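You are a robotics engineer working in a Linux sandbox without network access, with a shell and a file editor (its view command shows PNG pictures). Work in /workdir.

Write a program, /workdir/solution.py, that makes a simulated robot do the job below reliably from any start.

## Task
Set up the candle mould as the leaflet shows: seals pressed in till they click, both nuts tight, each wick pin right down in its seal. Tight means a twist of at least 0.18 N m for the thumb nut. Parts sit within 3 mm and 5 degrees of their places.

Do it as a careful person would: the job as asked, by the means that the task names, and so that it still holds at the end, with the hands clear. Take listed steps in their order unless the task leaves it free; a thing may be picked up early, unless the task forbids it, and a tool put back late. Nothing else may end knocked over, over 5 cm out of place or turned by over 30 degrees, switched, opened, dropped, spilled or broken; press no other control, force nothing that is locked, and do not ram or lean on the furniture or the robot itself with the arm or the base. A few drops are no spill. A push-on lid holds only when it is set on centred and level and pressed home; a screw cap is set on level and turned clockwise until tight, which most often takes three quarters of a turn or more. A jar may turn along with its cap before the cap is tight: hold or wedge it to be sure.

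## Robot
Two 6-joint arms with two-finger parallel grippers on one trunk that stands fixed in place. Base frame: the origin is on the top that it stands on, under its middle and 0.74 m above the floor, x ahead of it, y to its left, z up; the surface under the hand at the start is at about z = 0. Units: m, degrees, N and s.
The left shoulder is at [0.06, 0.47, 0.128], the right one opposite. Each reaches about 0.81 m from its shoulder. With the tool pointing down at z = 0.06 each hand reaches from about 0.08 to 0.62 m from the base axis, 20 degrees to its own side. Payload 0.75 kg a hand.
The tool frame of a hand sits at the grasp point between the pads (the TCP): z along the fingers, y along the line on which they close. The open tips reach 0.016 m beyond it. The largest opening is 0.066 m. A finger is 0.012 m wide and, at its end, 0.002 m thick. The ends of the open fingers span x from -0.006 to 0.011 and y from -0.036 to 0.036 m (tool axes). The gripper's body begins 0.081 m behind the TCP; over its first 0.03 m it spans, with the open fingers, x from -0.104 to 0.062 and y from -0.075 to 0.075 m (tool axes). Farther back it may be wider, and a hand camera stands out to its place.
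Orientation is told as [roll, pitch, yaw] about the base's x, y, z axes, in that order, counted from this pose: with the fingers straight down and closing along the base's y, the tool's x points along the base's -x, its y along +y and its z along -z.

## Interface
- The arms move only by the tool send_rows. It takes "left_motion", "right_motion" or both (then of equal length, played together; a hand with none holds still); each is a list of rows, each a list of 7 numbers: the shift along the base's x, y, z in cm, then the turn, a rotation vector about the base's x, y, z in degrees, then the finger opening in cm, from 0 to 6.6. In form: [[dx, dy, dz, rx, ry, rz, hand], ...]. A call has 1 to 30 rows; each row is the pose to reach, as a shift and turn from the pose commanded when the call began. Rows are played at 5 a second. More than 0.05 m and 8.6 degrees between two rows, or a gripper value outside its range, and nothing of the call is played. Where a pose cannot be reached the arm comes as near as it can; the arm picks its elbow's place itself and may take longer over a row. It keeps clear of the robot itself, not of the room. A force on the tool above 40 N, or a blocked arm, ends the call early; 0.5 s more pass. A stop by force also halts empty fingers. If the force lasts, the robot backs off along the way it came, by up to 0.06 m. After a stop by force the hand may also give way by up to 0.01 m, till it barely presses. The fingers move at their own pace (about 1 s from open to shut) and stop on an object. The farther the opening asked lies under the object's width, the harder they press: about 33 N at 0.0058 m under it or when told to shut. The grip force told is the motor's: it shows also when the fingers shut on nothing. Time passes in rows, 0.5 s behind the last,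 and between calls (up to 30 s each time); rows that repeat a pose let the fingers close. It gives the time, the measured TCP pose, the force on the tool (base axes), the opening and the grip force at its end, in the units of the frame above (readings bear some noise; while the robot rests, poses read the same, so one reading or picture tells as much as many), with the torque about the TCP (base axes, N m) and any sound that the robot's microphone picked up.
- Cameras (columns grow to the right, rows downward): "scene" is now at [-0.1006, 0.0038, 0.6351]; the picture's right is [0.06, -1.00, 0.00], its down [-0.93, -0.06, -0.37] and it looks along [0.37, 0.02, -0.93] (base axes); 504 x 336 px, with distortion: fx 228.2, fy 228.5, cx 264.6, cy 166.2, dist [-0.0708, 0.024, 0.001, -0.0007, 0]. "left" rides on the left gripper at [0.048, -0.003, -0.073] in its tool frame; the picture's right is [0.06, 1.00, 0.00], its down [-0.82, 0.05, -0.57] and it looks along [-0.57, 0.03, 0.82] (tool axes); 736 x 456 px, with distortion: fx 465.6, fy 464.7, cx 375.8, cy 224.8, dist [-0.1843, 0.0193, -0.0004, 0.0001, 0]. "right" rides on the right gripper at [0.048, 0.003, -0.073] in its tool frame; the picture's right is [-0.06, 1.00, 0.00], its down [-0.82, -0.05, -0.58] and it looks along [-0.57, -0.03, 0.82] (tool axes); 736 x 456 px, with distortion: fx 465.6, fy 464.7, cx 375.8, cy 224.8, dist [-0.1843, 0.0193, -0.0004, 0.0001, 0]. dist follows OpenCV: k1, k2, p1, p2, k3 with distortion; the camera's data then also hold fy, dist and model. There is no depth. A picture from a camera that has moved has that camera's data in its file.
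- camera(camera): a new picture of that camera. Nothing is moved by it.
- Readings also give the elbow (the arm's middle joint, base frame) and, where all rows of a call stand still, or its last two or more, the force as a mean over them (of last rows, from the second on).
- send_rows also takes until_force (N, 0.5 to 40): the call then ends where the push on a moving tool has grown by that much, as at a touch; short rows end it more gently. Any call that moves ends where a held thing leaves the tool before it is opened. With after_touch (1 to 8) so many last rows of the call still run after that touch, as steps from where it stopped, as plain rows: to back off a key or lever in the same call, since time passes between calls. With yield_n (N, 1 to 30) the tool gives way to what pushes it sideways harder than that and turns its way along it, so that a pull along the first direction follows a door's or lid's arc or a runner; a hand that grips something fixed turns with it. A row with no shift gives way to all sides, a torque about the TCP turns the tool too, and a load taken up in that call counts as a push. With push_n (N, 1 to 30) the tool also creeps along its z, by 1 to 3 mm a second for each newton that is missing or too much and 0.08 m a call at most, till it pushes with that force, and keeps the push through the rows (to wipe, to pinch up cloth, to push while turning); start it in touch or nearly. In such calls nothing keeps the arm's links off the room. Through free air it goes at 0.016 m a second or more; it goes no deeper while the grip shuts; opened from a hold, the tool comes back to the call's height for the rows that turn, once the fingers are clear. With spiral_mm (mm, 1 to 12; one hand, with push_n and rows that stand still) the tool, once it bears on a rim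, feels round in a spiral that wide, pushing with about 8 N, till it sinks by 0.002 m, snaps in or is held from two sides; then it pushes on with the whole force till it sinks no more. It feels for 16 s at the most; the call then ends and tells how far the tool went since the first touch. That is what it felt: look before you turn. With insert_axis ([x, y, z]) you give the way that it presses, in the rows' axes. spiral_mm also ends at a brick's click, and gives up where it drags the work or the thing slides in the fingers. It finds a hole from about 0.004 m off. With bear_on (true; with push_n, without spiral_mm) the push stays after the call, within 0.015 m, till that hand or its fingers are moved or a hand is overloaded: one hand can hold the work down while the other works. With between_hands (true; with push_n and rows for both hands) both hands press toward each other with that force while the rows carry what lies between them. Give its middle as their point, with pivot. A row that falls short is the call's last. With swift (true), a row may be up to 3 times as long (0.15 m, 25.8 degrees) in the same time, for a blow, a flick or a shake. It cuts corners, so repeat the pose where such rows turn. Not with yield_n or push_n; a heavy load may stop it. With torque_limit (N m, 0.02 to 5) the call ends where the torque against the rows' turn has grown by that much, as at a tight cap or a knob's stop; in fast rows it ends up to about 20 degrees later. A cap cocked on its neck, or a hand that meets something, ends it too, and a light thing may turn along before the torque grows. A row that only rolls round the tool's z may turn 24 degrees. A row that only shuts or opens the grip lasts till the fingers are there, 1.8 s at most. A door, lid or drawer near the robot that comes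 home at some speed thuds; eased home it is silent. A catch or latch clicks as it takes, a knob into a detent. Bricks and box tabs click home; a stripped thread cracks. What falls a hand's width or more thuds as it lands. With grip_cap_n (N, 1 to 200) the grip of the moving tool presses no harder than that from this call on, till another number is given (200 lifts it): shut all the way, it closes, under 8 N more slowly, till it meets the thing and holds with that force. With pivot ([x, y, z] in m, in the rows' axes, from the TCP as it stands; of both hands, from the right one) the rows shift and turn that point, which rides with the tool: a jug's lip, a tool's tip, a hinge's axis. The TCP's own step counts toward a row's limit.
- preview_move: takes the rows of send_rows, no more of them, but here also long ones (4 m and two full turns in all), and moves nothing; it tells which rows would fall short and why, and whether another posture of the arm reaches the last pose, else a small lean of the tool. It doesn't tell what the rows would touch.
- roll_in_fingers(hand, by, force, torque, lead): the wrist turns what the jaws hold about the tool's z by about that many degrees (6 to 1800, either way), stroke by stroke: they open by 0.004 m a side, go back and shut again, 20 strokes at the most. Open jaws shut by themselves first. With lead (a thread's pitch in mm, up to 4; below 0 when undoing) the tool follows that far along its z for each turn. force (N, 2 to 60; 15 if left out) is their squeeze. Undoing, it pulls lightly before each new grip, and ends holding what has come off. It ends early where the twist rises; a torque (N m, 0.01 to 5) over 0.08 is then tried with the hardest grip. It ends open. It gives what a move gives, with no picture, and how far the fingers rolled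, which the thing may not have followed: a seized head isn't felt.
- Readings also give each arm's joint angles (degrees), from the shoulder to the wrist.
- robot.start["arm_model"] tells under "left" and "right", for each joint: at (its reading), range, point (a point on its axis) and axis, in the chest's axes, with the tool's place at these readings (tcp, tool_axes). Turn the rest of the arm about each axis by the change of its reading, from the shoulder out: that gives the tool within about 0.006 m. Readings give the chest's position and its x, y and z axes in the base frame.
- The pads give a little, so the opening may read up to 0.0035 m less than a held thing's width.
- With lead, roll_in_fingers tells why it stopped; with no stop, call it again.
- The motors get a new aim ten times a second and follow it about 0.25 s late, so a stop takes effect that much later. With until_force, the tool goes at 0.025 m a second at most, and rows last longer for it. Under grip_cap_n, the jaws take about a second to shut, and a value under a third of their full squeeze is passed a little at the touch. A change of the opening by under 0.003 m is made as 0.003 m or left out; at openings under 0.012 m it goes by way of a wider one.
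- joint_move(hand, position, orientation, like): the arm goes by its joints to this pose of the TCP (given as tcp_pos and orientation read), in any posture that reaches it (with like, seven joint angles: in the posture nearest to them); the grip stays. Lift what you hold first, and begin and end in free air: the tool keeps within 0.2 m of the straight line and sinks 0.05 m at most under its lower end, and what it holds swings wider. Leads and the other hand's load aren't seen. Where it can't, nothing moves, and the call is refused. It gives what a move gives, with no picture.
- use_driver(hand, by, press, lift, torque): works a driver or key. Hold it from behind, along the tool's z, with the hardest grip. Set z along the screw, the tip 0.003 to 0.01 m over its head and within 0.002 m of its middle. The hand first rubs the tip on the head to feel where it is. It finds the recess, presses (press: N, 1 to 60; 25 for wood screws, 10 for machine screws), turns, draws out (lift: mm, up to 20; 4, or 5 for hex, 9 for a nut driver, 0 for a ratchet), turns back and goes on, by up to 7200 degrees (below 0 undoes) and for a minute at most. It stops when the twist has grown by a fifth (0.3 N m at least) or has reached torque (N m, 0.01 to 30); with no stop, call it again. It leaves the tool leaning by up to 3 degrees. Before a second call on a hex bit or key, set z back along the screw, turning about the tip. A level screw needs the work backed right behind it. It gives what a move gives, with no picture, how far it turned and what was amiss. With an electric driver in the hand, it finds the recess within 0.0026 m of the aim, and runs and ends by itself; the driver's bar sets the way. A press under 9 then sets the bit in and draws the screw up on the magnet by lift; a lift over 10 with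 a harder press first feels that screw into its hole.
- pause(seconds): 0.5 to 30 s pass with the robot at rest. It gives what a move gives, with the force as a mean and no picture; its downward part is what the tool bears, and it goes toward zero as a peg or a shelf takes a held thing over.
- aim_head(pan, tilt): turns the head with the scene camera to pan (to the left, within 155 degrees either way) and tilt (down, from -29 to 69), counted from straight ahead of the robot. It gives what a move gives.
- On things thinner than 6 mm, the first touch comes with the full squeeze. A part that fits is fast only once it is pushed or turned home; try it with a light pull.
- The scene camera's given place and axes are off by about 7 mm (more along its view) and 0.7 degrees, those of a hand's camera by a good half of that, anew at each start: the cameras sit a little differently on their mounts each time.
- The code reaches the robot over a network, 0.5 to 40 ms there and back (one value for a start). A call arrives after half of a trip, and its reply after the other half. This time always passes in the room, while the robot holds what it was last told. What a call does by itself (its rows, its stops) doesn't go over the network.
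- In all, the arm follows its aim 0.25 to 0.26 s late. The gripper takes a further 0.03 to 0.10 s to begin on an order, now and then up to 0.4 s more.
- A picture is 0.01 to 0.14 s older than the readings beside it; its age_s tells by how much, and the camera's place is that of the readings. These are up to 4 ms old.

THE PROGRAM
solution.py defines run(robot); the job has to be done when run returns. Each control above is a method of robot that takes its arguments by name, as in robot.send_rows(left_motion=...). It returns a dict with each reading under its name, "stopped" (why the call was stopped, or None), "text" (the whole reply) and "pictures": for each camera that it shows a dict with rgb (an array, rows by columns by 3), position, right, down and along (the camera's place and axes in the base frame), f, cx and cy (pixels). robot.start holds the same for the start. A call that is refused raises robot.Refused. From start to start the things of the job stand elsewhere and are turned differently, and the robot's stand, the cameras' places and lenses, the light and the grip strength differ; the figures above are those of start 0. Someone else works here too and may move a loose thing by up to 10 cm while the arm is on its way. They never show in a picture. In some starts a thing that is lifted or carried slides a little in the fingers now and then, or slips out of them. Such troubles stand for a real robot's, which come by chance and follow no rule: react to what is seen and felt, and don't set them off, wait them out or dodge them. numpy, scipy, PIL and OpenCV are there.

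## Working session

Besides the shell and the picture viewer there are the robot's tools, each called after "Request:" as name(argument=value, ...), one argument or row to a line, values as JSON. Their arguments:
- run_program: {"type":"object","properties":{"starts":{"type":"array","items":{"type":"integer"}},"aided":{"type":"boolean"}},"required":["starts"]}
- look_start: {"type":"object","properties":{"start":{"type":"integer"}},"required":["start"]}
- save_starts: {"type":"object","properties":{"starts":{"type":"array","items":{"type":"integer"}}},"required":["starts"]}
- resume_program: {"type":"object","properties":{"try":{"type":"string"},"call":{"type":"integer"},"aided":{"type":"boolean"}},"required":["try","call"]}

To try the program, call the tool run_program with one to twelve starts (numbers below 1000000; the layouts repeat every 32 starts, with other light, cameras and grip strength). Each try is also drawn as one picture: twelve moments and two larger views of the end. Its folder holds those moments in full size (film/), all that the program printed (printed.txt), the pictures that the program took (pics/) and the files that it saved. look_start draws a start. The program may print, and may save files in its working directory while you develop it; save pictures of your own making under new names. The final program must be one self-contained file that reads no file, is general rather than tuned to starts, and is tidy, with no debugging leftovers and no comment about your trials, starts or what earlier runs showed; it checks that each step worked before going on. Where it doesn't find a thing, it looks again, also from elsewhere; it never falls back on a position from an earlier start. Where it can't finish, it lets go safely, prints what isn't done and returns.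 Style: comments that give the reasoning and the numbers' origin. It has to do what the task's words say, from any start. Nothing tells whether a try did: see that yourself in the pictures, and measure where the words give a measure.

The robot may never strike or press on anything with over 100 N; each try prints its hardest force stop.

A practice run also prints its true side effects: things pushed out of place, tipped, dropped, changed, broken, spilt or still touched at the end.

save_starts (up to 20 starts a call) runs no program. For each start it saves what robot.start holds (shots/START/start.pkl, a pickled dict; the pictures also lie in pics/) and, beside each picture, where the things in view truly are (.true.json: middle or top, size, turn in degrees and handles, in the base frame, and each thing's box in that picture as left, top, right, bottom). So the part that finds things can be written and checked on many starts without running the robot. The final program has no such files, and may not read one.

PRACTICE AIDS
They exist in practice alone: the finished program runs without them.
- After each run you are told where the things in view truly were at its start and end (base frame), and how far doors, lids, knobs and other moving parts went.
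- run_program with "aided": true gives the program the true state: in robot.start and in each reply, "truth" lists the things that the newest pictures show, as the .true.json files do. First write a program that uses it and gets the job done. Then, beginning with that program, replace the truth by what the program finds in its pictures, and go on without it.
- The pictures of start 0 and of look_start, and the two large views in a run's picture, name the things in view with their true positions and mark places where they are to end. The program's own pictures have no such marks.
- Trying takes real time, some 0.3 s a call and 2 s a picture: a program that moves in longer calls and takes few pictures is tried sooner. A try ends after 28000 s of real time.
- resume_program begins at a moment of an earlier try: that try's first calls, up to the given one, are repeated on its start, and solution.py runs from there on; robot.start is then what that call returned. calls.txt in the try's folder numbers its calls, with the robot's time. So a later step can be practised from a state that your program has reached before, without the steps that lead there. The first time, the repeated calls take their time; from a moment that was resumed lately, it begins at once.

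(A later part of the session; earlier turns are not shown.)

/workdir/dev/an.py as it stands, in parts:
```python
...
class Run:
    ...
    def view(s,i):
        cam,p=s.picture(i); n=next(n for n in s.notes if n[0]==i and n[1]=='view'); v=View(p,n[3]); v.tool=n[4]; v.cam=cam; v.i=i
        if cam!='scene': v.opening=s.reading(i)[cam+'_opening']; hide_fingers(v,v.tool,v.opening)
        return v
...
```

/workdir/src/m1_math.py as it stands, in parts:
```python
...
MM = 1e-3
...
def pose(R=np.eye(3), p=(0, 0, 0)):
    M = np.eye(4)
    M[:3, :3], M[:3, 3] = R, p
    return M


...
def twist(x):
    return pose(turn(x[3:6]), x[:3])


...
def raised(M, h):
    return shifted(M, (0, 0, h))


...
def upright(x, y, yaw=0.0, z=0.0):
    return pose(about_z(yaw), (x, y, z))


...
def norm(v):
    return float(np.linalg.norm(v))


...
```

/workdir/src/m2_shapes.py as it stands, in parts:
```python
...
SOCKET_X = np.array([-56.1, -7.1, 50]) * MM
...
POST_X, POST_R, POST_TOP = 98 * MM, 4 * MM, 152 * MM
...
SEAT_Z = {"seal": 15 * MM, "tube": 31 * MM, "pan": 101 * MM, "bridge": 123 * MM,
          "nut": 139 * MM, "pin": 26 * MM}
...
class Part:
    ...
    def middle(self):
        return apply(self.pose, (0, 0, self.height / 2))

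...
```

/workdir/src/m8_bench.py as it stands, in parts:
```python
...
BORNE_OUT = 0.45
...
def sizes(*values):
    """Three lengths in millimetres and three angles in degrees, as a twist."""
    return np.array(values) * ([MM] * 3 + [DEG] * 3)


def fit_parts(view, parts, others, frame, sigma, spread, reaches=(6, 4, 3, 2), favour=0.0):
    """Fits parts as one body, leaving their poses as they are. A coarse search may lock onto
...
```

```bash
cd /workdir/dev; cat ng.py | head -60; cat lib.py | head -30; cat ed.py; cat ../src/m5_see.py
```

```text
# reproduce 'no grip' cases
from an import *
import time
def state(r,i):
    class R: start={}
    job=Job(R); job.allowed=lambda s:True
    f=[n for n in r.notes if n[1]=='find' and n[0]<=i and not n[2]][-1]
    for name,at in f[4]: next(p for p in [job.base,job.leaflet,job.block]+job.kit if p.name==name and p.pose is None).pose=at
    cal=[n for n in r.notes if n[1]=='calibration'][-1]
    for a,(o,s,m) in zip(job.arms,cal[3]): a.offset,a.shoulder,a.mount=o,s,m
    x,y=job.base.pose[:2,3]; job.area=(np.abs(TABLE[..., 0] - x) < 0.36) & (np.abs(TABLE[..., 1] - y) < 0.53); job.neighbours=[Box((-200, 300), (-800, -515), (0, 110)).balls(0.02) + (x, y, 0, 0)]
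    return job,f[0]
if __name__=='__main__':
  for name in sys.argv[1:]:
    r=Run(name); last=None
    for n in r.notes:
        if n[1]=='trouble' and 'no grip' in n[2] and n[2]!=last:
            last=n[2]; i=n[0]; job,j=state(r,i)
            prev=[e[0] for e in r.log[j+1:i+1]]
            print(name,i,n[2],'since find',j,collections.Counter(prev))
            for p in job.standing(): print('    ',p.name,(apply(p.pose,p.mark)*1000).round(0),'tilt %.0f'%(tilt_of(p.pose)/DEG),'head %.0f'%(np.arctan2(p.pose[1,2],p.pose[0,2])/DEG) if lying(p.pose) else 'yaw %.0f'%(yaw_of(p.pose)/DEG))
import glob,sys,json,pickle
sys.path.insert(0,'/workdir')
for f in sorted(glob.glob('/workdir/src/m*.py')): exec(compile(open(f).read(),f,'exec'))
np.set_printoptions(linewidth=200,suppress=True,precision=2)
from sheet import sheet
def sub(f,a,b,n=1):
    f='/workdir/src/'+f if '/' not in f else f
    s=open(f).read(); assert s.count(a)>=1,(f,a); open(f,'w').write(s.replace(a,b) if n==0 else s.replace(a,b,n))
def between(f,a,b,new):
    """replaces from the start of a up to (not including) b"""
    f='/workdir/src/'+f if '/' not in f else f
    s=open(f).read(); i=s.index(a); j=len(s) if b is None else s.index(b,i+1); open(f,'w').write(s[:i]+new+s[j:])
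# ---------------------------------------------------------------------------
# Pictures
# ---------------------------------------------------------------------------

def ramp(x, a, b):
    return np.clip((x - a) / (b - a), 0, 1)


def colour_cues(image):
    """Maps from 0 to 255 of how red, green, ... each pixel is. Hues are log ratios of the
    channels, which shading leaves alone, and the wooden top sets the white balance."""
    red, green, blue = cv2.split(np.log(image + 5))
    warm, cool = red - green, blue - green
    wood = ((warm > 0.1) & (warm < 0.6) & (cool < -0.25) & (cool > -0.9) & (green > 4))[::4, ::4]
    if wood.mean() > 0.1:
        warm += 0.26 - np.median(warm[::4, ::4][wood])
        cool -= 0.39 + np.median(cool[::4, ::4][wood])
    cues = {"red": ramp(warm, 0.45, 0.75),
            "green": ramp(warm, 0.08, -0.06) * ramp(cool, 0.25, 0.12),
            "blue": ramp(cool, -0.05, 0.2) * ramp(warm, 0, -0.12),
            "yellow": ramp(cool, -0.58, -0.85) * ramp(warm, 0.75, 0.55),
            "white": ramp(cool, -0.32, -0.2) * ramp(warm, -0.05, 0.03) * ramp(green, 4, 4.4),
            "dark": ramp((red + green + blue) / 3, 5.6, 1.6)}
    return {name: np.uint8(cue * 255) for name, cue in cues.items()}


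class View:
    """A picture with the camera's pose; `depth` tells where the robot itself is in the way."""

    def __init__(self, picture, at, slack=5 * MM):
        """slack is how far off its place the view may show a thing."""
        self.pose, self.slack, self.dist = at, slack, picture["dist"]
        self.rgb = picture["rgb"]  # DEV
        self.focal = np.array([picture["f"], picture["fy"]])
        self.centre = np.array([picture["cx"], picture["cy"]])
        image = cv2.GaussianBlur(np.float32(picture["rgb"]), (0, 0), 0.8)
        self.size = np.array(image.shape[1::-1])
        self.depth = np.full(image.shape[:2], 255, np.uint8)       # centimetres
        self.cues = {**colour_cues(image), "any": image}

    def depths(self, P):
        return (P - self.pose[:3, 3]) @ self.pose[:3, 2]

    def sharpness(self, P):
        """How much the view counts at these points: fully from 1.2 pixels a millimetre on, and
        less where it grazes the table."""
        ray = self.pose[:3, 3] - P
        distance = np.linalg.norm(ray, axis=-1)
        return np.float32(np.minimum(self.focal[0] / 1200 / distance, 1) * ramp(ray[..., 2] / distance, 0.1, 0.8))

    def project(self, P):
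        L = apply(inverse(self.pose), P)
        z = np.maximum(L[..., 2], 1e-4)
        x, y = L[..., 0] / z, L[..., 1] / z
        k1, k2, p1, p2, _ = self.dist
        r = np.minimum(x * x + y * y, 2)          # the lens model holds no farther out
        g = 1 + k1 * r + k2 * r * r
        return np.stack([x * g + 2 * p1 * x * y + p2 * (r + 2 * x * x),
                         y * g + 2 * p2 * x * y + p1 * (r + 2 * y * y)], -1) * self.focal + self.centre

    @staticmethod
    def sample(image, uv, how=cv2.INTER_LINEAR):
        """uv has the shape (rows, columns, 2)."""
        return np.float32(cv2.remap(image, np.float32(uv), None, how, borderMode=cv2.BORDER_REPLICATE))

    def block(self, polygon, depth=0.0, grow=0):
        layer = np.full_like(self.depth, 255)
        corners, level = np.int32(np.clip(polygon, -9000, 9000)), int(depth * 100)
        cv2.fillPoly(layer, [corners], level)
        cv2.polylines(layer, [corners], True, level, 2 * grow + 1)
        np.minimum(self.depth, layer, out=self.depth)

    def block_balls(self, balls):
        depths = self.depths(balls[:, :3])
        for k in np.argsort(-depths):
            uv = self.project(balls[k, :3])
            if depths[k] > 0.05 and np.abs(uv - self.centre).max() < 600:
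                radius = int(self.focal[0] * balls[k, 3] / depths[k]) + 1
                cv2.circle(self.depth, np.int32(uv).tolist(), radius, int(depths[k] * 100), -1)

    def shows(self, P, others=()):
        """Which points are in the picture and hidden neither by the robot nor by other parts."""
        uv, z = self.project(P), self.depths(P)
        seen = (z > 0.03) & ((uv > 4) & (uv < self.size - 5)).all(1)
        column, row = np.int32(uv[seen]).T
        seen[seen] = self.depth[row, column] > 100 * z[seen]
        seen[seen] = ~hidden(P[seen], self.pose[:3, 3], others)
        return seen

    def contrast(self, cue, inner, outer):
        """From 0 to 1: how much stronger the cue is at the inner pixels than at the outer."""
        image = self.cues["dark" if cue == "shade" else cue]
        a, b = self.sample(image, inner), self.sample(image, outer)
        if cue == "any":
            return np.minimum(10 * np.abs(a - b).sum(-1) / ((a + b).sum(-1) + 30), 1)
        return np.clip((a - b) / {"dark": 25, "shade": 8}.get(cue, 150), 0, 1)


# ---------------------------------------------------------------------------
# The edges by which a part is known. An edge is a cue and an array of rows: a point, the
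# edge's direction there, and a point on the side where the cue is strong.
# ---------------------------------------------------------------------------

def edge_rows(P, direction, inner):
    return np.hstack(np.broadcast_arrays(P, direction, inner))


def circle(r, z, x=0.0, outside=False):
    P, out = Cylinder(r, z, z, x).loop()
    return edge_rows(P + z * UP, np.cross(UP, out), P + z * UP + out * (MM if outside else -MM))


def flanks(rod, eye):
    """The two straight sides of a cylinder's outline."""
    d = eye[:2] - (rod.x, 0)
    half = np.arccos(min(rod.r / norm(d), 1))
    z = np.linspace(rod.z0 + MM, rod.z1 - MM, min(int((rod.z1 - rod.z0) / (2.5 * MM)), 16))
    axis = np.outer(z, UP) + (rod.x, 0, 0)
    return np.vstack([edge_rows(axis + about_z(np.arctan2(d[1], d[0]) + a)[:, 0] * rod.r, UP, axis)
                      for a in (half, -half)])


def outline(solid, eye):
    """Where a solid's silhouette runs: between a face that is seen and one that is not."""
    P, out = solid.loop()
    facing = ((eye - P) * out).sum(1) > 0
    inner = P.mean(0) + UP * (solid.z0 + solid.z1) / 2
    rows = [edge_rows(P + z * UP, np.cross(UP, out), inner)[facing != seen]
            for z, seen in ((solid.z1, eye[2] > solid.z1), (solid.z0, eye[2] < solid.z0))]
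    return np.vstack(rows + ([flanks(solid, eye)] if isinstance(solid, Cylinder) else []))


def crease(solid, z, eye):
    """The upper edge of the sides that are well in view; shading alone marks it."""
    P, out = solid.loop()
    return edge_rows(P + z * UP, np.cross(UP, out), P.mean(0))[((eye - P) * out).sum(1) > 0.2 * norm(eye)][::2]


def seen_through(rows, r, z, x, eye):
    """The rows whose sight lines pass through a level circle."""
    through = rows[:, :2] + (eye[:2] - rows[:, :2]) * (z - rows[:, 2:3]) / (eye[2] - rows[:, 2:3])
    return rows[np.linalg.norm(through - (x, 0), axis=1) < r]


def bore(r, z0, z1, x, eye):
    """The outline of what is seen through a hole in a plate."""
    return np.vstack([seen_through(circle(r, z, x, outside=True), r, other, x, eye) for z, other in ((z0, z1), (z1, z0))])


def clear_of(rows, solids, eye, beyond=0.0, grow=0.5 * MM):
    """The rows whose sight lines, drawn on `beyond` the edge, meet none of the solids."""
    for solid in solids:
        rows = rows[~solid.hides(rows[:, :3] + beyond * (rows[:, :3] - eye), eye, grow)]
    return rows


def joint_outline(solids, eye):
    """The silhouette of several solids together."""
    return np.vstack([clear_of(outline(s, eye), [o for o in solids if o is not s], eye, 1, 0) for s in solids])


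def edges_of(part, eye):
    """The edges that an eye, given in the part's frame, sees of it. The sizes are those of the
    edges as they show, bevels included, fitted to pictures from all sides."""
    above, free = bool(eye[2] > part.height), part.held or lying(part.pose)
    if part.kind == "base":
        slab, posts = Box((-115, 115), (-40, 40), (2, 19), 8), part.solids[1:]
        sockets = np.vstack([circle(r + 1.8 * MM, 18.1 * MM, x) for r, x in zip(TUBE_R, SOCKET_X)])
        return [("green", clear_of(outline(slab, eye), posts, eye, 1, 1.5 * MM)),
                ("any", clear_of(crease(slab, 19.6 * MM, eye), posts, eye, 0, 1.5 * MM)),
                ("shade", clear_of(sockets, posts, eye, 0, 1.5 * MM)),
                ("any", np.vstack([flanks(Cylinder(3.9 * MM, 0.03, 0.149, post.x), eye) for post in posts]))]
    if part.kind == "seal":
        flange, plug = Cylinder(part.r + MM, 0, 15.3 * MM), Cylinder(part.r - 2.3 * MM, 15 * MM, 24.3 * MM)
        crown, funnel = Cylinder(part.r - 4.4 * MM, 24 * MM, part.height), part.r - 5.3 * MM
        hole = seen_through(circle(1.8 * MM, 18.3 * MM), funnel - MM, part.height, 0, eye)
        shading = [("any", crease(flange, 15.2 * MM, eye)), ("any", circle(funnel, 26.6 * MM)[::2])] * (norm(eye) < 0.2)
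        return [("red", joint_outline([flange, plug, crown], eye))] + above * ([("dark", hole)] + shading)
    if part.kind == "tube" and lying(part.pose) and not part.held:
        # Its upper side mirrors the ceiling, and shows best at the ends.
        P, out = part.solids[0].loop()
        ends = [edge_rows(P + z * UP, np.cross(UP, out), part.mark)[out @ eye > 0.6 * norm(eye[:2])] for z in (0, part.height)]
        return [("any", np.vstack(ends)), ("any", flanks(part.solids[0], eye)[::2])]
    if part.kind == "tube":
        # Polished steel mirrors its surroundings: only the rim stands out, and the inside is
        # dark only while the lower end is shut.
        # Glare widens the rim by half a pixel a side, and from farther than 0.2 m its outer edge
        # blurs into the inner.
        distance = norm(eye - part.height * UP)
        glare = 1.1 * MM * distance
        rim = [("any" if part.held or part.placed else "dark", circle(part.r - 1.61 * MM - glare, part.height))]
        rim += (distance < 0.2) * [("any", circle(part.r - 0.24 * MM + glare, part.height))]
        return above * rim + part.held * [("any", outline(part.solids[0], eye)[::2])]
    if part.kind == "pan":
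        walls = [Box((-111, 111), y, (0, 22)) for y in ((-29, -26), (26, 29))]
        walls += [Box(x, (-29, 29), (0, 22)) for x in ((-111, -84), (84, 111))]
        holes = np.vstack([bore(r - 2.33 * MM, 4 * MM, 7.8 * MM, x, eye) for r, x in zip(TUBE_R, SOCKET_X)])
        wells = [Box(x, (-26, 26), (0, 0)).loop() for x in ((-108, -87.5), (-85, 85), (87.5, 108))]
        rim = np.vstack([edge_rows(P, np.cross(UP, out), P - MM * out) for P, out in wells])
        return [("blue", outline(Box((-111, 111), (-28.85, 28.85), (0, 21)), eye)),
                ("any", clear_of(holes, walls, eye)[::1 + 3 * part.placed])] + (above and norm(eye) < 0.4) * [("shade", carried(rim[::2], pose(p=21.6 * MM * UP)))]
    if part.kind == "bridge":
        holes = [circle(1.9 * MM, 12.8 * MM, x) for x in SOCKET_X]
        holes += [circle(4.3 * MM, 14 * MM, x) for x in (-POST_X, POST_X) if not part.placed]
        return [("yellow", outline(part.solids[0], eye))] + above * [("dark", np.vstack(holes))]
    if part.kind == "nut":
        # The brass may glint white, or stand against the yellow bridge. From above, the hub is in shadow.
        hub = [Cylinder(7.9 * MM, 0, 5.5 * MM)] * bool(eye[2] < 0.4 * norm(eye))
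        sides = joint_outline([Cylinder(13.65 * MM, 5.5 * MM, 15 * MM), Cylinder(13.3 * MM, 15 * MM, part.height)] + hub, eye)
        r, z = (13.3 * MM, part.height) if above else (7.7 * MM, 0)
        face = [("any", circle(r, z)[::2]), ("any" if free or part.placed else "dark", circle(4.24 * MM, z))]
        return [("yellow", sides[::2]), ("any", sides[1::2])] + face * bool(abs(eye[2] - z) > 0.25 * norm(eye))
    if part.kind == "pin":
        head = [Cylinder(6.75 * MM, 114 * MM, 130 * MM), Cylinder(5.1 * MM, 130 * MM, part.height)]
        # The shaft is a mirror. Its blunt end shows plainly only against the dark inside of the pan.
        tip = circle(1.3 * MM, 0, outside=True)
        tip = np.repeat(tip[tip[:, :2] @ eye[:2] > 0.2 * MM * norm(eye[:2])], 3, axis=0)
        shaft = flanks(Cylinder(1.5 * MM, 4 * MM, 110 * MM), eye)
        return [("dark", joint_outline(head, eye))] + free * [("any", clear_of(shaft, head, eye))] + part.held * [("dark", tip)]
    t = np.linspace(0, 1, 24)[:, None]
    corners = np.array([(-0.21, 0, 0.15), (-0.21, 0, 0), (0.21, 0, 0), (0.21, 0, 0.15)])
    return [("white", np.vstack([edge_rows(a + t * (b - a), b - a, (0, 0, 0.1)) for a, b in zip(corners, corners[1:])]))]


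def carried(rows, M):
    return np.hstack([apply(M, rows[:, :3]), rows[:, 3:6] @ M[:3, :3].T, apply(M, rows[:, 6:])])


def edges_in(view, parts, others):
    """The edges of some parts that the view shows, in the base frame, and what share they are
    of those that it would show with nothing in the way."""
    found, total = [], 1e-9
    for part in parts:
        rest = [p for p in others if p is not part]
        for cue, rows in edges_of(part, apply(inverse(part.pose), view.pose[:3, 3])):
            total += len(rows)
            rows = carried(rows, part.pose @ np.diag([1, part.squash, 1, 1]))
            rows = rows[view.shows(rows[:, :3], rest)]
            if len(rows):
                found.append((cue, rows))
    return found, sum(len(rows) for _, rows in found) / total


# ---------------------------------------------------------------------------
# Fitting edges to a picture
# ---------------------------------------------------------------------------

class Fit:
    """Moves edges as one body till they lie on the picture's. The motion is a twist in `frame`:
    first searched for over +-spread, then refined under a prior of +-sigma. Afterwards `motion`
    is that motion in the base frame, `support` the share of the edges that the picture bears
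    out (`supports` edge by edge) and `information` the inverse covariance of the twist."""

    def __init__(self, view, edges, frame, sigma, spread, reaches=(4, 3, 2, 2)):
        self.view, self.frame, self.count = view, frame, sum(len(rows) for _, rows in edges)
        self.x, self.support, self.information = np.zeros(6), 0.0, np.zeros((6, 6))
        self.supports = []
        if self.count >= 8:
            self.rows = carried(np.vstack([rows for _, rows in edges]), inverse(frame))
            ends = np.cumsum([0] + [len(rows) for _, rows in edges])
            self.groups = [(cue, slice(a, b)) for (cue, _), a, b in zip(edges, ends, ends[1:])]
            self.search(np.array(spread, float))
            for reach in reaches:
                self.refine(np.array(sigma), reach)
            uv, normal, _ = self.lay()
            borne = self.contrast(uv[:, None], normal[:, None], 1.8)[:, 0] * self.snug
            self.support, self.supports = borne.mean(), [borne[rows].mean() for _, rows in self.groups]
        self.motion = frame @ twist(self.x) @ inverse(frame)

    def lay(self):
        """The edge points' pixels, their outward normals, and pixel motion per unit of twist."""
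        at = lambda P, x: self.view.project(apply(self.frame @ twist(x), P))
        P = self.rows[:, :3]
        uv = at(P, self.x)
        along = at(P + 1e-5 * self.rows[:, 3:6], self.x) - uv
        normal = along[:, ::-1] * (1, -1) / (np.linalg.norm(along, axis=1, keepdims=True) + 1e-15)
        inward = at(P + 0.01 * (self.rows[:, 6:] - P), self.x) - uv
        normal *= np.where((normal * inward).sum(1) > 0, -1, 1)[:, None]
        return uv, normal, np.stack([at(P, self.x + d) - uv for d in 1e-6 * np.eye(6)], -1) / 1e-6

    def contrast(self, uv, normal, width):
        return np.vstack([self.view.contrast(cue, uv[rows] - width * normal[rows], uv[rows] + width * normal[rows])
                          for cue, rows in self.groups])

    def search(self, spread):
        """Tries a grid of twists, as fine as 1500 tries allow, then finer ones round the best."""
        while spread.any():
            uv, normal, J = self.lay()
            pixels = spread * np.sqrt((J ** 2).sum(1).mean(0))
            width = 1.5
            while np.prod(2 * np.ceil(pixels / width) + 1) > 1500:
                width *= 1.2
            steps = np.ceil(pixels / width).astype(int)
            grid = np.array(list(itertools.product(*[np.arange(-n, n + 1) / max(n, 1) for n in steps])))
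            score = self.contrast(uv[:, None] + (J @ (grid * spread).T).transpose(0, 2, 1), normal[:, None], width).mean(0)
            self.x = self.x + spread * grid[np.argmax(score - 0.01 * (grid ** 2).sum(1))]
            spread = np.minimum(1.5 * spread / np.maximum(steps, 1), 0.7 * spread) * (width > 2)

    def refine(self, sigma, reach):
        """Each point looks `reach` pixels along its normal for the steepest change of colour
        that has the right cue; the twist is then solved for with outliers weighted down."""
        uv, normal, J = self.lay()
        J = (J * normal[:, :, None]).sum(1)
        t = np.arange(-reach - 1, reach + 1.1, 0.5)
        line = uv[:, None] + t[:, None] * normal[:, None]
        profile = sum(self.view.sample(self.view.cues["any"], line + k * normal[:, None, ::-1] * (1, -1)) for k in (-1, 0, 1)) / 3
        slope = np.linalg.norm(profile[:, 2:] - profile[:, :-2], axis=2)
        before, peak, after = slope[:, :-2], slope[:, 1:-1], slope[:, 2:]
        cue = 0.1 + 0.9 * self.contrast(line[:, 2:-2], normal[:, None], 1.8)
        merit = ((peak >= before) & (peak > after)) * np.sqrt(peak) * cue * np.exp(-(t[2:-2] / reach) ** 2)
        best = np.arange(len(uv)), merit.argmax(1)
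        a, b, c = before[best], peak[best], after[best]
        offset = t[2:-2][best[1]] + np.clip(0.25 * (a - c) / (a - 2 * b + c - 1e-6), -0.5, 0.5)
        trust = (merit[best] > 0) * np.minimum(b / 5, 1) * np.sqrt(cue[best])
        step = np.zeros(6)
        for _ in range(4):
            w = trust / (1 + ((offset - J @ step) / (0.3 * reach)) ** 2)      # per square pixel
            self.information = J.T @ (J * w[:, None])
            step = np.linalg.solve(self.information + np.diag(sigma ** -2.0),
                                   J.T @ (w * offset) - self.x / sigma ** 2)
        self.x = self.x + step
        # Real edges lie within half a pixel and 0.2 mm of the model's.
        play = 0.5 + 0.2 * MM * self.view.focal[0] / norm(apply(self.frame, self.rows[:, :3].mean(0)) - self.view.pose[:3, 3])
        self.snug = (merit[best] > 0) * np.exp(-0.5 * ((offset - J @ step) / play) ** 2)
        self.found, self.normal, self.w, self.left = uv + offset[:, None] * normal, normal, w, offset - J @ step  # DEV
```

```bash
cd /workdir/dev; cat > q2.py <<'EOF'
from an import *
def mould_at(r,i):
    cal=[n for n in r.notes if n[1]=='calibration'][-1]; B=cal[4].copy()
    for n in r.notes:
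        if n[1]=='mould' and n[0]<=i and n[3]>BORNE_OUT:
            x=n[2]; share=1 if norm(x[:2])+0.1*abs(x[5])>1.2*MM else 0.3
            B=B@twist(share*x*(1,1,0,0,0,1))
    base=Part('base',at=B); P=[base]
    for k in('seal','tube'):
        for s in range(3): P.append(Part(k,s,B@upright(SOCKET_X[s],0,0,SEAT_Z[k])))
    for k in('pan','bridge'): P.append(Part(k,None,B@upright(0,0,0,SEAT_Z[k])))
    for x in(-POST_X,POST_X): P.append(Part('nut',None,B@upright(x,0,0,SEAT_Z['nut'])))
    for p in P[1:]: p.placed=True
    return P
out=[]
for d in sorted(glob.glob('/workdir/runs/040_*')+glob.glob('/workdir/runs/039_*')):
    r=Run(d.split('/')[-1])
    I=[n[0] for n in r.notes if n[1]=='seated' and n[2]=='pin']
    row=[]
    for i in I[:2]:
        v=r.view(i); P=mould_at(r,i); B=P[0].pose
        fit=fit_parts(v,P,P,B,sizes(5,5,1,.1,.1,3),sizes(10,10,0,0,0,4))
        for p in P: p.pose=fit.motion@p.pose
        for off in (0,2):
          for nut in P[-2:]:
            s=copy.copy(nut); s.pose=raised(nut.pose,off*MM)
            f=fit_parts(v,[s],[p for p in P if p is not nut],pose(p=s.middle()),sizes(0.8,0.8,6,.3,.3,.3),sizes(1.5,1.5,12,0,0,0))
            row.append('%.1f/%.2f'%(f.x[2]/MM+off,f.support))
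            if not off: out.append(f.x[2]/MM)
        row.append('|')
    print(d[-12:],*row)
print(np.mean(out),np.std(out))
EOF
time python3 q2.py
```

```text
039_start100 -0.2/0.74 0.0/0.82 -0.1/0.71 0.1/0.82 | 0.1/0.68 -0.2/0.74 0.2/0.69 -0.2/0.74 |
039_start101
039_start102 0.1/0.69 0.2/0.81 0.1/0.69 0.3/0.81 | 0.2/0.65 0.3/0.82 0.2/0.65 0.3/0.82 |
039_start103 0.0/0.00 -0.1/0.76 2.0/0.00 -0.1/0.76 | 0.0/0.00 0.1/0.73 2.0/0.00 0.1/0.73 |
039_start104 0.0/0.75 0.4/0.77 0.0/0.75 0.5/0.80 | 0.0/0.74 0.2/0.80 0.0/0.74 0.3/0.80 |
039_start105 -0.2/0.69 -0.0/0.78 -0.2/0.69 0.1/0.77 | 0.2/0.64 -0.1/0.77 0.0/0.65 -0.0/0.77 |
039_start106 -0.0/0.64 0.5/0.78 -0.0/0.64 0.6/0.78 | -0.0/0.59 0.4/0.78 -0.0/0.59 0.4/0.78 |
039_start107 0.1/0.70 0.1/0.82 0.1/0.70 0.1/0.83 | 0.0/0.69 0.1/0.81 0.1/0.69 0.2/0.81 |
039_start108 0.1/0.69 -0.2/0.78 0.1/0.69 -0.0/0.78 | 0.1/0.68 -0.2/0.75 0.1/0.68 0.0/0.75 |
039_start109 0.1/0.67 0.6/0.77 0.1/0.67 0.6/0.81 | 0.1/0.66 0.3/0.79 0.1/0.67 0.3/0.80 |
039_start110 0.4/0.71 -0.1/0.78 0.4/0.71 -0.1/0.78 | 0.4/0.71 -0.2/0.79 0.5/0.71 -0.1/0.80 |
039_start111 -0.0/0.73 -0.1/0.76 0.0/0.73 0.0/0.75 | -0.1/0.75 0.0/0.78 -0.1/0.75 0.1/0.78 |
040_start112
040_start113 0.2/0.66 -0.2/0.79 0.3/0.66 -0.2/0.79 | 0.2/0.64 -0.1/0.73 0.3/0.63 -0.1/0.73 |
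040_start114 1.6/0.66 -0.3/0.88 1.7/0.66 -0.3/0.88 | -0.2/0.75 0.3/0.76 -0.1/0.75 0.4/0.76 |
040_start115 0.0/0.72 0.1/0.66 0.0/0.72 0.1/0.69 | 0.0/0.73 0.2/0.70 0.0/0.73 0.4/0.71 |
040_start116 0.1/0.70 0.3/0.84 0.1/0.70 0.3/0.84 | 0.0/0.72 0.4/0.81 0.0/0.71 0.4/0.81 |
040_start117 0.0/0.00 -0.1/0.75 2.0/0.00 -0.1/0.75 | 0.0/0.00 -0.0/0.74 2.0/0.00 -0.0/0.75 |
040_start118 -0.0/0.69 0.2/0.72 -0.0/0.67 0.4/0.72 | -0.1/0.68 0.2/0.75 -0.1/0.68 0.3/0.74 |
040_start119 0.1/0.71 0.3/0.79 0.1/0.71 0.3/0.79 | 0.1/0.70 0.2/0.78 0.1/0.70 0.2/0.82 |
040_start120 0.0/0.71 0.2/0.80 0.0/0.71 0.2/0.78 | 0.0/0.73 0.2/0.81 0.0/0.73 0.3/0.81 |
040_start121 -0.6/0.63 -0.0/0.72 -0.5/0.64 -0.0/0.73 | -0.5/0.62 -0.0/0.74 -0.4/0.63 -0.0/0.74 |
040_start122 -0.5/0.60 -0.2/0.74 -0.4/0.58 -0.2/0.73 | -0.5/0.57 -0.2/0.72 -0.5/0.59 -0.1/0.72 |
040_start123 -0.4/0.62 0.1/0.69 -0.3/0.63 0.1/0.69 | -0.4/0.60 0.1/0.70 -0.4/0.62 0.2/0.70 |
0.049575223498702255 0.2785867230081409
real	0m13.912s
user	0m13.773s
sys	0m0.308s
```

```bash
cd /workdir/dev; python3 an.py 040_start114 0 2000 settle,stroke | cut -c1-150 | tail -62; cat ../runs/040_start114/printed.txt
```

```text
636 1133s stage 25 (0.6 1.6 1.0|0.0 0.3 -0.2) [-0.2, -0.4, 4.9] 
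637 1137s stage 0 (0.2 1.1 -1.4|0.1 0.1 -0.2) [1.6, 2.1, 1.4] 
643 1148s mould (-0.7 0.0 -0.0|0.1 0.0 0.1) sup 0.82 n 421
643 1148s seated pin sup 0.57 n 35 (0.1 -0.2 6.9|0.0 0.0 0.0)
650 1163s poke (0.3 0.8 8.0|0.4 -0.1 -0.2) [4.0, 5.9, 16.7]
653 1166s mould (0.1 -0.4 0.1|0.1 -0.0 -0.0) sup 0.66 n 444
653 1166s seated pin sup 0.58 n 33 (-0.4 0.8 9.5|-0.1 -0.1 -0.0)
658 1175s poke (0.1 1.3 7.8|-0.2 0.1 0.0) [-1.0, -3.4, 9.7]
659 1177s poke (0.2 1.0 7.6|0.2 0.1 -0.0) [-0.4, -0.1, 12.7]
662 1180s mould (0.3 -0.2 0.2|0.1 -0.1 0.0) sup 0.65 n 446
662 1180s seated pin sup 0.60 n 33 (-0.4 0.7 8.3|-0.1 -0.1 -0.0)
662 1180s trouble the pin does not sit right
== 665 1183s plan pin cost 0.2 True left -65 [ 0.26 -0.08  0.04]
667 1188s measure pin flip 0 sup 0.74 n 33 moved (0.2 1.6 -1.7|0.0 0.0 -0.0) no truth
673 1198s grip pin short 1.5 F 33
679 1207s grasp sup 0.87 n 61 (1.3 0.1 -1.3|-0.1 0.5 -0.2) no truth
679 1207s grasp sup 0.86 n 63 (1.4 0.1 -1.5|-0.1 0.5 -0.2) no truth
679 1207s tip 0.9133334244299743 15 -0.0004253851424702965
679 1207s grasp sup 0.91 n 15 (1.4 0.1 -1.4|-0.1 0.5 -0.2) no truth
679 1207s local sup 0.93 n 61 (0.2 0.4 0.3|-0.0 -0.0 0.0)
684 1215s stage 91 (0.2 -0.1 0.9|0.0 0.1 -0.2) [11.9, -13.4, 2.1] 
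685 1218s stage 69 (0.6 -0.4 -2.1|0.1 0.1 -0.2) [0.4, -0.9, 4.6] 
686 1220s stage 47 (0.3 -0.1 -2.2|0.1 0.1 -0.2) [1.5, -0.7, 3.9] 
687 1222s stage 25 (-0.1 0.2 -0.7|-0.0 0.1 -0.3) [1.1, -1.0, 3.5] 
688 1226s stage 0 (0.5 0.1 -2.6|0.3 0.1 0.1) [1.8, -1.0, 2.6] 
694 1237s mould (0.0 -0.2 0.2|0.1 -0.0 -0.0) sup 0.64 n 452
694 1237s seated pin sup 0.54 n 34 (0.4 -0.2 6.3|0.0 0.1 0.0)
699 1247s poke (-1.0 -0.8 0.9|-0.3 0.4 0.0) [0.9, 1.7, 5.4]
700 1248s poke (-0.4 -1.0 -1.1|-0.3 0.2 -0.1) [2.8, 5.0, 10.2]
701 1250s poke (-0.3 -0.7 -1.1|-0.1 -0.1 -0.0) [4.8, 9.6, 13.5]
704 1252s mould (0.1 -0.5 0.1|0.0 -0.0 0.0) sup 0.65 n 446
704 1252s seated pin sup 0.66 n 33 (-0.1 0.0 -0.4|-0.0 -0.0 -0.0)
== 707 1256s plan pin cost 0.1 True left -60 [ 0.26 -0.02  0.04]
709 1260s measure pin flip 0 sup 0.85 n 33 moved (1.1 0.7 0.4|-0.0 0.0 0.0) no truth
712 1265s grip pin short 1.5 F 32
718 1274s grasp sup 0.84 n 60 (-0.2 0.6 -0.3|-0.1 0.1 -0.2) no truth
718 1274s grasp sup 0.87 n 57 (-0.2 0.6 -0.4|-0.1 0.1 -0.2) no truth
718 1274s tip 0.96236352935294 15 -0.00837186546295945
718 1274s grasp sup 0.96 n 15 (-0.2 0.6 -0.4|-0.1 0.1 -0.2) no truth
718 1274s local sup 0.92 n 66 (0.4 0.7 0.4|0.0 -0.0 0.1)
723 1283s stage 91 (0.6 -1.0 -2.4|0.2 0.1 -0.0) [13.6, -15.6, 2.2] 
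724 1285s stage 69 (-0.1 0.1 -2.5|0.1 -0.0 -0.1) [13.2, -14.5, 1.5] 
725 1287s stage 47 (1.0 -0.3 -2.9|0.1 0.1 -0.1) [0.5, -1.7, 4.1] 
726 1289s stage 25 (0.8 -0.5 -1.6|0.1 0.1 -0.2) [0.8, 1.0, 5.0] 
727 1293s stage 0 (0.7 -0.4 -3.4|0.1 0.0 -0.3) [0.4, 1.0, 3.9] 
733 1304s mould (0.4 -0.1 0.0|0.1 -0.0 -0.1) sup 0.63 n 469
733 1304s seated pin sup 0.64 n 34 (0.0 -0.1 -1.0|0.0 0.0 0.0)
== 736 1307s plan pin cost 0.9 True left -55 [0.26 0.03 0.04]
738 1311s measure pin flip 0 sup 0.85 n 33 moved (0.8 0.7 0.6|-0.0 0.0 0.0) no truth
741 1316s grip pin short 1.5 F 33
747 1326s grasp sup 0.81 n 56 (-0.5 -0.1 0.0|-0.4 0.7 -0.6) no truth
747 1326s grasp sup 0.86 n 53 (-2.9 -0.1 5.6|-0.4 -0.3 -0.7) no truth
747 1326s tip 0.8968676605685546 15 0.01719631000889664
747 1326s grasp sup 0.90 n 15 (-0.5 -0.1 -0.0|-0.4 0.8 -0.6) no truth
747 1326s local sup 0.77 n 318 (0.1 0.6 -0.3|-0.0 -0.0 0.2)
752 1335s stage 91 (0.1 0.5 1.7|0.1 -0.1 0.1) [1.3, 1.2, 4.5] 
753 1338s stage 69 (-0.7 0.1 2.2|0.1 -0.1 -0.0) [1.0, -0.1, 4.1] 
754 1340s stage 47 (0.2 0.6 0.9|0.0 -0.1 -0.1) [-0.2, -1.0, 5.5] 
755 1343s stage 25 (-0.4 0.1 0.7|0.1 -0.3 -0.2) [0.6, 0.2, 4.5] 
756 1346s stage 0 (-0.2 0.7 1.2|-0.0 -0.2 -0.3) [1.2, -0.1, 3.7] 
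762 1358s mould (-0.0 -0.0 -0.0|0.0 -0.0 -0.0) sup 0.63 n 480
762 1358s seated pin sup 0.62 n 36 (-0.1 0.1 -0.6|-0.0 -0.0 -0.0)
bridge: the bridge needs another grip
pin: the pin does not sit right
The mould is set up.
real 3538 cpu 163 calls 764
```

```bash
cd /workdir/dev; python3 an.py 040_start112 380 900 settle,stage,stroke | cut -c1-150 | head -150; cat ../runs/040_start112/printed.txt | cut -c1-150
```

```text
== 380 718s plan nut cost 7.1 False right 0 [0.37 0.01 0.  ]
382 732s measure nut flip 0 sup 0.80 n 74 moved (0.7 -1.2 -0.2|-0.0 -0.0 -0.0) no truth
385 737s grip nut short 1.2 F 32
388 743s grasp sup 0.94 n 53 (0.1 0.2 -0.3|0.0 0.0 -0.0) no truth
388 743s grasp sup 0.93 n 53 (0.1 0.2 -0.3|0.1 0.1 -0.0) no truth
== 399 762s plan nut cost 1.3 True left 0 [0.26 0.12 0.15]
402 767s measure nut flip 0 sup 0.86 n 74 moved (0.6 -0.6 0.0|-0.0 0.0 0.0) no truth
407 776s grip nut short 1.8 F 33
409 781s trouble the left arm was stopped
415 790s find missing [] hints []
418 804s way up [(np.float64(0.5005904613337229), np.float64(0.9999999999733333)), (np.float64(0.7949981955340103), np.float64(0.9999999999714284))]
== 421 815s plan nut cost 16.6 False right 135 [0.41 0.1  0.02]
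423 820s measure nut flip 0 sup 0.73 n 69 moved (-1.0 -1.2 -0.1|0.0 0.0 0.0) no truth
429 830s grip nut short 1.6 F 34
433 839s grasp sup 0.73 n 60 (-0.7 1.0 1.1|-0.1 2.9 0.0) no truth
433 839s grasp sup 0.76 n 59 (-1.0 1.0 1.7|0.1 4.1 0.1) no truth
== 444 871s plan nut cost 16.0 False left 90 [0.36 0.11 0.02]
446 875s measure nut flip 0 sup 0.71 n 77 moved (0.4 -3.2 0.1|-0.0 0.0 -1.0) no truth
450 882s grip nut short 1.6 F 33
453 887s grasp sup 0.71 n 57 (0.4 0.8 0.3|0.0 0.9 -0.1) no truth
453 887s grasp sup 0.70 n 56 (0.4 0.8 0.3|0.0 0.9 0.1) no truth
463 902s trouble no grip gets the nut to its seat
== 464 902s plan nut cost 15.9 False left 90 [0.36 0.11 0.02]
466 921s measure nut flip 0 sup 0.75 n 75 moved (-1.4 1.2 0.1|-0.0 0.0 -0.0) no truth
470 928s grip nut short 1.6 F 33
473 932s grasp sup 0.69 n 56 (-0.3 0.0 0.7|-0.0 0.8 0.0) no truth
473 932s grasp sup 0.69 n 56 (-0.3 0.0 0.8|0.0 1.1 0.3) no truth
== 481 946s plan nut cost 15.9 False left 90 [0.36 0.11 0.02]
483 963s measure nut flip 0 sup 0.75 n 74 moved (-0.2 -0.5 0.0|-0.0 0.0 -0.4) no truth
488 971s grip nut short 1.2 F 32
491 975s grasp sup 0.70 n 58 (0.4 0.2 0.3|0.0 0.9 -0.4) no truth
491 975s grasp sup 0.71 n 58 (0.4 0.2 0.3|-0.0 1.0 -0.5) no truth
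== 499 989s plan nut cost 15.9 False left 90 [0.36 0.11 0.02]
501 1006s measure nut flip 0 sup 0.73 n 74 moved (-2.2 3.1 -0.4|-0.0 0.0 -0.4) no truth
504 1011s grip nut short 1.8 F 33
507 1014s grasp sup 0.70 n 56 (-0.1 -0.6 0.4|-0.0 1.1 0.2) no truth
507 1014s grasp sup 0.71 n 57 (-0.1 -0.6 0.5|-0.0 1.4 0.3) no truth
== 515 1029s plan nut cost 15.9 False left 90 [0.36 0.11 0.02]
517 1046s measure nut flip 0 sup 0.71 n 75 moved (-0.2 0.2 -0.3|-0.0 0.0 -0.1) no truth
523 1056s grip nut short 1.6 F 33
526 1059s grasp sup 0.69 n 56 (-0.5 -1.0 0.3|0.0 0.9 0.4) no truth
526 1059s grasp sup 0.71 n 57 (-0.5 -1.1 0.3|0.0 1.1 0.9) no truth
== 533 1072s plan nut cost 15.9 False left 90 [0.36 0.11 0.02]
535 1088s measure nut flip 0 sup 0.76 n 75 moved (-0.9 1.7 -0.7|-0.0 0.0 -0.1) no truth
541 1098s grip nut short 1.8 F 33
544 1102s grasp sup 0.68 n 58 (0.4 -1.2 -0.0|0.0 0.8 0.7) no truth
544 1102s grasp sup 0.68 n 56 (0.3 -1.2 0.0|0.0 1.1 0.9) no truth
== 552 1116s plan nut cost 15.9 False left 90 [0.36 0.11 0.02]
554 1132s measure nut flip 0 sup 0.74 n 75 moved (-0.4 1.4 -0.5|-0.0 0.0 -0.6) no truth
557 1138s grip nut short 1.8 F 33
560 1141s grasp sup 0.68 n 58 (-0.0 -0.2 0.3|0.0 0.9 0.2) no truth
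560 1141s grasp sup 0.69 n 58 (-0.1 -0.3 0.4|0.0 1.5 0.7) no truth
== 568 1156s plan nut cost 15.9 False left 90 [0.36 0.11 0.02]
570 1172s measure nut flip 0 sup 0.72 n 75 moved (-0.2 0.8 -0.4|-0.0 0.0 -0.7) no truth
576 1182s grip nut short 1.6 F 33
579 1185s grasp sup 0.71 n 56 (-0.0 -0.5 0.3|0.0 1.1 0.6) no truth
579 1185s grasp sup 0.69 n 57 (-0.1 -0.5 0.4|0.0 1.4 0.6) no truth
== 587 1200s plan nut cost 15.9 False left 90 [0.36 0.11 0.02]
589 1216s measure nut flip 0 sup 0.72 n 75 moved (-1.8 1.0 -1.0|-0.0 0.0 -0.5) no truth
593 1223s grip nut short 1.8 F 33
596 1227s grasp sup 0.69 n 56 (-0.2 -0.8 -0.6|-0.0 1.0 0.4) no truth
596 1227s grasp sup 0.68 n 56 (-0.2 -0.8 -0.6|-0.0 1.0 0.5) no truth
== 604 1241s plan nut cost 15.9 False left 90 [0.36 0.11 0.02]
606 1258s measure nut flip 0 sup 0.72 n 75 moved (-1.3 1.9 -0.5|-0.0 0.0 -0.0) no truth
609 1263s grip nut short 1.8 F 33
612 1267s grasp sup 0.69 n 57 (-0.0 0.1 0.6|-0.0 0.7 -0.2) no truth
612 1267s grasp sup 0.68 n 57 (-0.1 0.1 0.6|-0.0 0.8 -0.3) no truth
== 620 1281s plan nut cost 15.9 False left 90 [0.36 0.11 0.02]
622 1303s measure nut flip 0 sup 0.74 n 75 moved (-1.0 2.9 -0.6|-0.0 0.0 -0.3) no truth
628 1313s grip nut short 1.8 F 32
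631 1316s grasp sup 0.73 n 59 (-0.1 -1.1 0.2|0.0 1.0 0.4) no truth
631 1316s grasp sup 0.73 n 58 (-0.1 -1.1 0.3|0.0 1.1 0.4) no truth
== 639 1331s plan nut cost 15.9 False left 90 [0.36 0.11 0.02]
641 1349s measure nut flip 0 sup 0.73 n 74 moved (-1.8 3.3 -0.8|-0.0 0.0 0.6) no truth
647 1359s grip nut short 1.8 F 33
650 1362s grasp sup 0.69 n 58 (-0.2 1.2 0.1|0.0 0.9 -0.2) no truth
650 1362s grasp sup 0.69 n 55 (-0.2 1.1 0.2|0.0 1.1 0.1) no truth
== 658 1377s plan nut cost 15.9 False left 90 [0.36 0.11 0.02]
660 1394s measure nut flip 0 sup 0.76 n 75 moved (0.9 0.4 -0.6|-0.0 0.0 -0.4) no truth
666 1405s grip nut short 1.8 F 33
669 1408s grasp sup 0.73 n 60 (-0.3 -0.8 0.5|0.0 1.0 0.3) no truth
669 1408s grasp sup 0.71 n 57 (-0.4 -0.7 0.6|0.0 1.3 0.5) no truth
== 677 1422s plan nut cost 15.9 False left 90 [0.36 0.11 0.02]
679 1441s measure nut flip 0 sup 0.74 n 75 moved (-1.7 1.9 -0.4|-0.0 0.0 -0.2) no truth
683 1448s grip nut short 1.8 F 33
686 1452s grasp sup 0.65 n 59 (-0.0 1.8 0.3|0.1 0.8 -0.3) no truth
686 1452s grasp sup 0.66 n 56 (-0.0 1.8 0.4|0.1 1.0 -0.1) no truth
== 694 1466s plan nut cost 15.9 False left 90 [0.36 0.11 0.02]
696 1484s measure nut flip 0 sup 0.73 n 75 moved (-1.0 1.4 -0.6|-0.0 0.0 -0.7) no truth
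699 1489s grip nut short 1.8 F 33
702 1493s grasp sup 0.69 n 58 (-0.1 -0.3 0.3|0.0 0.6 0.3) no truth
702 1493s grasp sup 0.69 n 59 (-0.1 -0.3 0.3|0.0 0.7 0.3) no truth
== 709 1506s plan nut cost 15.9 False left 90 [0.36 0.11 0.02]
711 1523s measure nut flip 0 sup 0.74 n 75 moved (-0.4 1.4 -0.8|-0.0 0.0 -0.4) no truth
714 1528s grip nut short 1.8 F 33
717 1532s grasp sup 0.69 n 58 (0.1 0.9 0.2|0.0 0.6 -0.1) no truth
717 1532s grasp sup 0.69 n 57 (0.1 1.0 0.1|0.0 0.6 0.0) no truth
== 725 1547s plan nut cost 15.9 False left 90 [0.36 0.11 0.02]
727 1564s measure nut flip 0 sup 0.75 n 74 moved (-1.0 1.8 -0.3|-0.0 0.0 -0.7) no truth
731 1571s grip nut short 1.8 F 34
734 1575s grasp sup 0.70 n 57 (-0.2 0.1 0.7|0.0 0.9 0.0) no truth
734 1575s grasp sup 0.69 n 57 (-0.2 0.1 0.8|0.0 1.0 -0.0) no truth
== 739 1584s plan nut cost 15.9 False left 90 [0.36 0.11 0.02]
741 1600s measure nut flip 0 sup 0.75 n 75 moved (-0.3 0.8 -0.5|-0.0 0.0 -1.3) no truth
746 1609s grip nut short 1.8 F 33
749 1612s grasp sup 0.70 n 56 (-0.3 0.7 0.5|0.0 1.0 0.0) no truth
749 1612s grasp sup 0.69 n 56 (-0.3 0.7 0.5|0.0 1.3 0.2) no truth
== 757 1627s plan nut cost 15.9 False left 90 [0.36 0.11 0.02]
759 1646s measure nut flip 0 sup 0.76 n 75 moved (-1.6 1.5 -0.9|-0.0 0.0 0.3) no truth
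765 1656s grip nut short 1.8 F 33
768 1659s grasp sup 0.70 n 56 (-0.3 -1.2 0.0|-0.0 0.9 0.4) no truth
768 1659s grasp sup 0.71 n 56 (-0.2 -1.2 -0.0|0.0 0.8 0.5) no truth
== 776 1674s plan nut cost 15.9 False left 90 [0.36 0.11 0.02]
778 1691s measure nut flip 0 sup 0.74 n 75 moved (-1.3 -0.4 -0.6|-0.0 0.0 -0.0) no truth
781 1696s grip nut short 1.8 F 33
784 1700s grasp sup 0.72 n 55 (-0.1 0.1 0.3|0.0 1.0 0.3) no truth
784 1700s grasp sup 0.72 n 56 (-0.2 0.1 0.3|0.0 1.2 0.5) no truth
== 792 1714s plan nut cost 15.9 False left 90 [0.36 0.11 0.02]
794 1734s measure nut flip 0 sup 0.75 n 75 moved (0.2 -0.1 -0.4|-0.0 0.0 -0.0) no truth
798 1740s grip nut short 1.8 F 33
801 1744s grasp sup 0.69 n 56 (-0.1 0.6 0.5|0.0 0.9 -0.0) no truth
801 1744s grasp sup 0.70 n 56 (-0.1 0.6 0.6|0.0 1.2 0.0) no truth
== 809 1759s plan nut cost 15.9 False left 90 [0.36 0.11 0.02]
811 1778s measure nut flip 0 sup 0.75 n 75 moved (-0.4 1.0 -1.0|-0.0 0.0 -0.1) no truth
816 1787s grip nut short 1.8 F 33
819 1790s grasp sup 0.66 n 57 (-0.3 -0.5 -0.1|0.0 0.8 0.3) no truth
819 1790s grasp sup 0.66 n 56 (-0.3 -0.5 -0.1|0.0 0.9 0.5) no truth
== 827 1805s plan nut cost 15.9 False left 90 [0.36 0.11 0.02]
829 1825s measure nut flip 0 sup 0.76 n 75 moved (-1.5 1.0 -1.2|-0.0 0.0 -0.1) no truth
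835 1835s grip nut short 1.8 F 33
838 1839s grasp sup 0.69 n 56 (-1.1 -1.3 -0.3|-0.0 0.9 0.6) no truth
838 1839s grasp sup 0.69 n 56 (-1.1 -1.3 -0.3|0.0 1.0 0.6) no truth
== 846 1854s plan nut cost 15.9 False left 90 [0.36 0.11 0.02]
848 1870s measure nut flip 0 sup 0.69 n 75 moved (-1.1 2.4 -0.5|-0.0 0.0 -0.3) no truth
854 1881s grip nut short 1.8 F 33
857 1884s grasp sup 0.69 n 60 (-0.3 -1.3 0.2|0.0 1.0 0.4) no truth
857 1884s grasp sup 0.71 n 58 (-0.3 -1.3 0.2|0.0 1.1 0.5) no truth
== 862 1894s plan nut cost 15.9 False left 90 [0.36 0.11 0.02]
864 1909s measure nut flip 0 sup 0.72 n 75 moved (-1.8 0.1 -0.9|-0.0 0.0 0.2) no truth
867 1914s grip nut short 1.8 F 33
870 1917s grasp sup 0.66 n 57 (-0.2 -0.6 0.0|-0.0 0.6 0.5) no truth
870 1917s grasp sup 0.67 n 56 (-0.2 -0.6 0.1|0.0 0.8 0.7) no truth
== 878 1932s plan nut cost 15.9 False left 90 [0.36 0.11 0.02]
880 1946s measure nut flip 0 sup 0.74 n 75 moved (-1.2 1.5 -0.7|-0.0 0.0 0.3) no truth
886 1956s grip nut short 1.6 F 33
889 1960s grasp sup 0.70 n 60 (-0.3 -0.1 -0.1|0.0 1.1 0.2) no truth
889 1960s grasp sup 0.70 n 59 (-0.4 -0.1 -0.1|0.0 1.4 0.5) no truth
  [272] stopped in row 9 (right hand): the held thing left the tool; the commanded pose is now the measured one
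bridge: the right arm was stopped
The bridge has slipped out of the fingers.
  [409] stopped in row 6 (left hand): the held thing left the tool; the commanded pose is now the measured one
nut: the left arm was stopped
The nut has slipped out of the fingers.
nut: no grip gets the nut to its seat
Stopped: the nut could not be put in. Steps not done: nut, tightening, pin.
real 3932 cpu 577 calls 899
```

```bash
cd /workdir/dev; cat ng2.py; grep -n "FALLEN" ../src/*.py | head; sed -n 1,40p ../src/m7_search.py
```

```text
from ng import *
for name,i,kind,size in [('038_start1',250,'pin',None),('038_start10',148,'tube',1),('038_start20',172,'tube',1),('038_start20',308,'pin',None),('038_start3',296,'pin',None)]:
    r=Run(name); job,j=state(r,i)
    for p in job.kit:
        if p.pose is None: p.pose=upright(.8,.8)
    part=next(p for p in job.kit if p.kind==kind and p.size==size and lying(p.pose)); x=SOCKET_X[1]
    def take(p,pick): print('   take',p.name,pick.arm.hand,pick.grip.lean); job.cur=p
    def put(place): job.cur.pose=raised(place.part_pose,-LANDING); print('   put',job.cur.pose[:3,3])
    job.take,job.put_down=take,put
    print(name,part.name,part.middle()); t=time.time()
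    for k in range(8):
        try:
            p=job.plan(part,x); print('   plan',p.place.arm.hand,p.place.grip.lean,p.cost,p.final)
            if p.final: break
            part.pose=raised(p.place.part_pose,-LANDING)
        except NoGrip:
            try: job.make_room_for(part)
            except Lost as e: print('  ',e); break
    print('   %.0fs'%(time.time()-t))
../src/m7_search.py:16:FALLEN = {"seal": [(94, "red", 20 * MM), (109, "red", 20 * MM), (180, "red", 25 * MM)],
../src/m7_search.py:25:        (part.resting(tilt), *mark) for tilt, *mark in FALLEN.get(part.kind, ())]
../src/m9_job.py:170:            fallen = tilt_of(part.pose) > 45 * DEG and part.kind in FALLEN
../src/m9_job.py:175:                more += relays(picks, FALLEN[part.kind][0][0])
../src/m9_job.py:636:        tilt = FALLEN[part.kind][0][0] if part.kind == "pin" or abs(arm.grip.lean) > 60 else 0
# ---------------------------------------------------------------------------
# Finding things on the table
# ---------------------------------------------------------------------------

CELL = 2.5 * MM
TABLE = np.stack(np.meshgrid(np.arange(-0.12, 0.72, CELL), np.arange(-0.66, 0.66, CELL), [0.0],
                             indexing="ij"), -1)[:, :, 0]
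# The cue that a thing fills its footprint with, and the height at which it does.
MARK = {"base": ("green", 16 * MM), "leaflet": ("white", 0), "seal": ("red", 15 * MM),
        "tube": ("dark", 75 * MM), "pan": ("blue", 12 * MM), "bridge": ("yellow", 10 * MM),
        "nut": ("yellow", 12 * MM), "pin": ("dark", 127 * MM)}
# How things stand, where it isn't flat on the table: the pins in their block, the leaflet leaning.
STANCE = {"pin": pose(p=(0, 0, 5 * MM)), "leaflet": pose(about_x(-30 * DEG))}
# The other tilts at which a part comes to rest when it falls, each with its mark. At 70 degrees
# a tube lies with one end on something 2 cm high, such as the pan or the base.
FALLEN = {"seal": [(94, "red", 20 * MM), (109, "red", 20 * MM), (180, "red", 25 * MM)],
          "tube": [(90, "white", 30 * MM), (70, "white", 40 * MM)],
          "nut": [(90, "yellow", 16 * MM), (180, "yellow", 10 * MM)],
          "pin": [(87, "dark", 9 * MM)]}


def stances_of(part, fallen):
    """(pose, cue, height of the mark) for each way in which the part may be resting."""
    return [(STANCE.get(part.kind, np.eye(4)), *MARK[part.kind])] + fallen * [
        (part.resting(tilt), *mark) for tilt, *mark in FALLEN.get(part.kind, ())]


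def headings(part, spot, stance):
    """The poses to try at a spot. Pan and bridge look alike from either end but for their holes.
    The base is laid out, and the leaflet faces the robot, with x to the robot's right."""
    step = 45 if lying(stance) else 180 if part.kind in ("pan", "bridge") else 360
    return [spot @ pose(about_z(yaw * DEG)) @ stance for yaw in range(0, 360, step)]


def plan_view(views, cue, height, screens):
    """A cue from 0 to 1 on a level plane, averaged over the views; and how well each cell is seen."""
    total, weight = np.zeros((2, *TABLE.shape[:2]), np.float32)
    for view in views:
        P = TABLE + height * UP
        seen = np.float32(view.shows(P.reshape(-1, 3), screens).reshape(P.shape[:2]))
```

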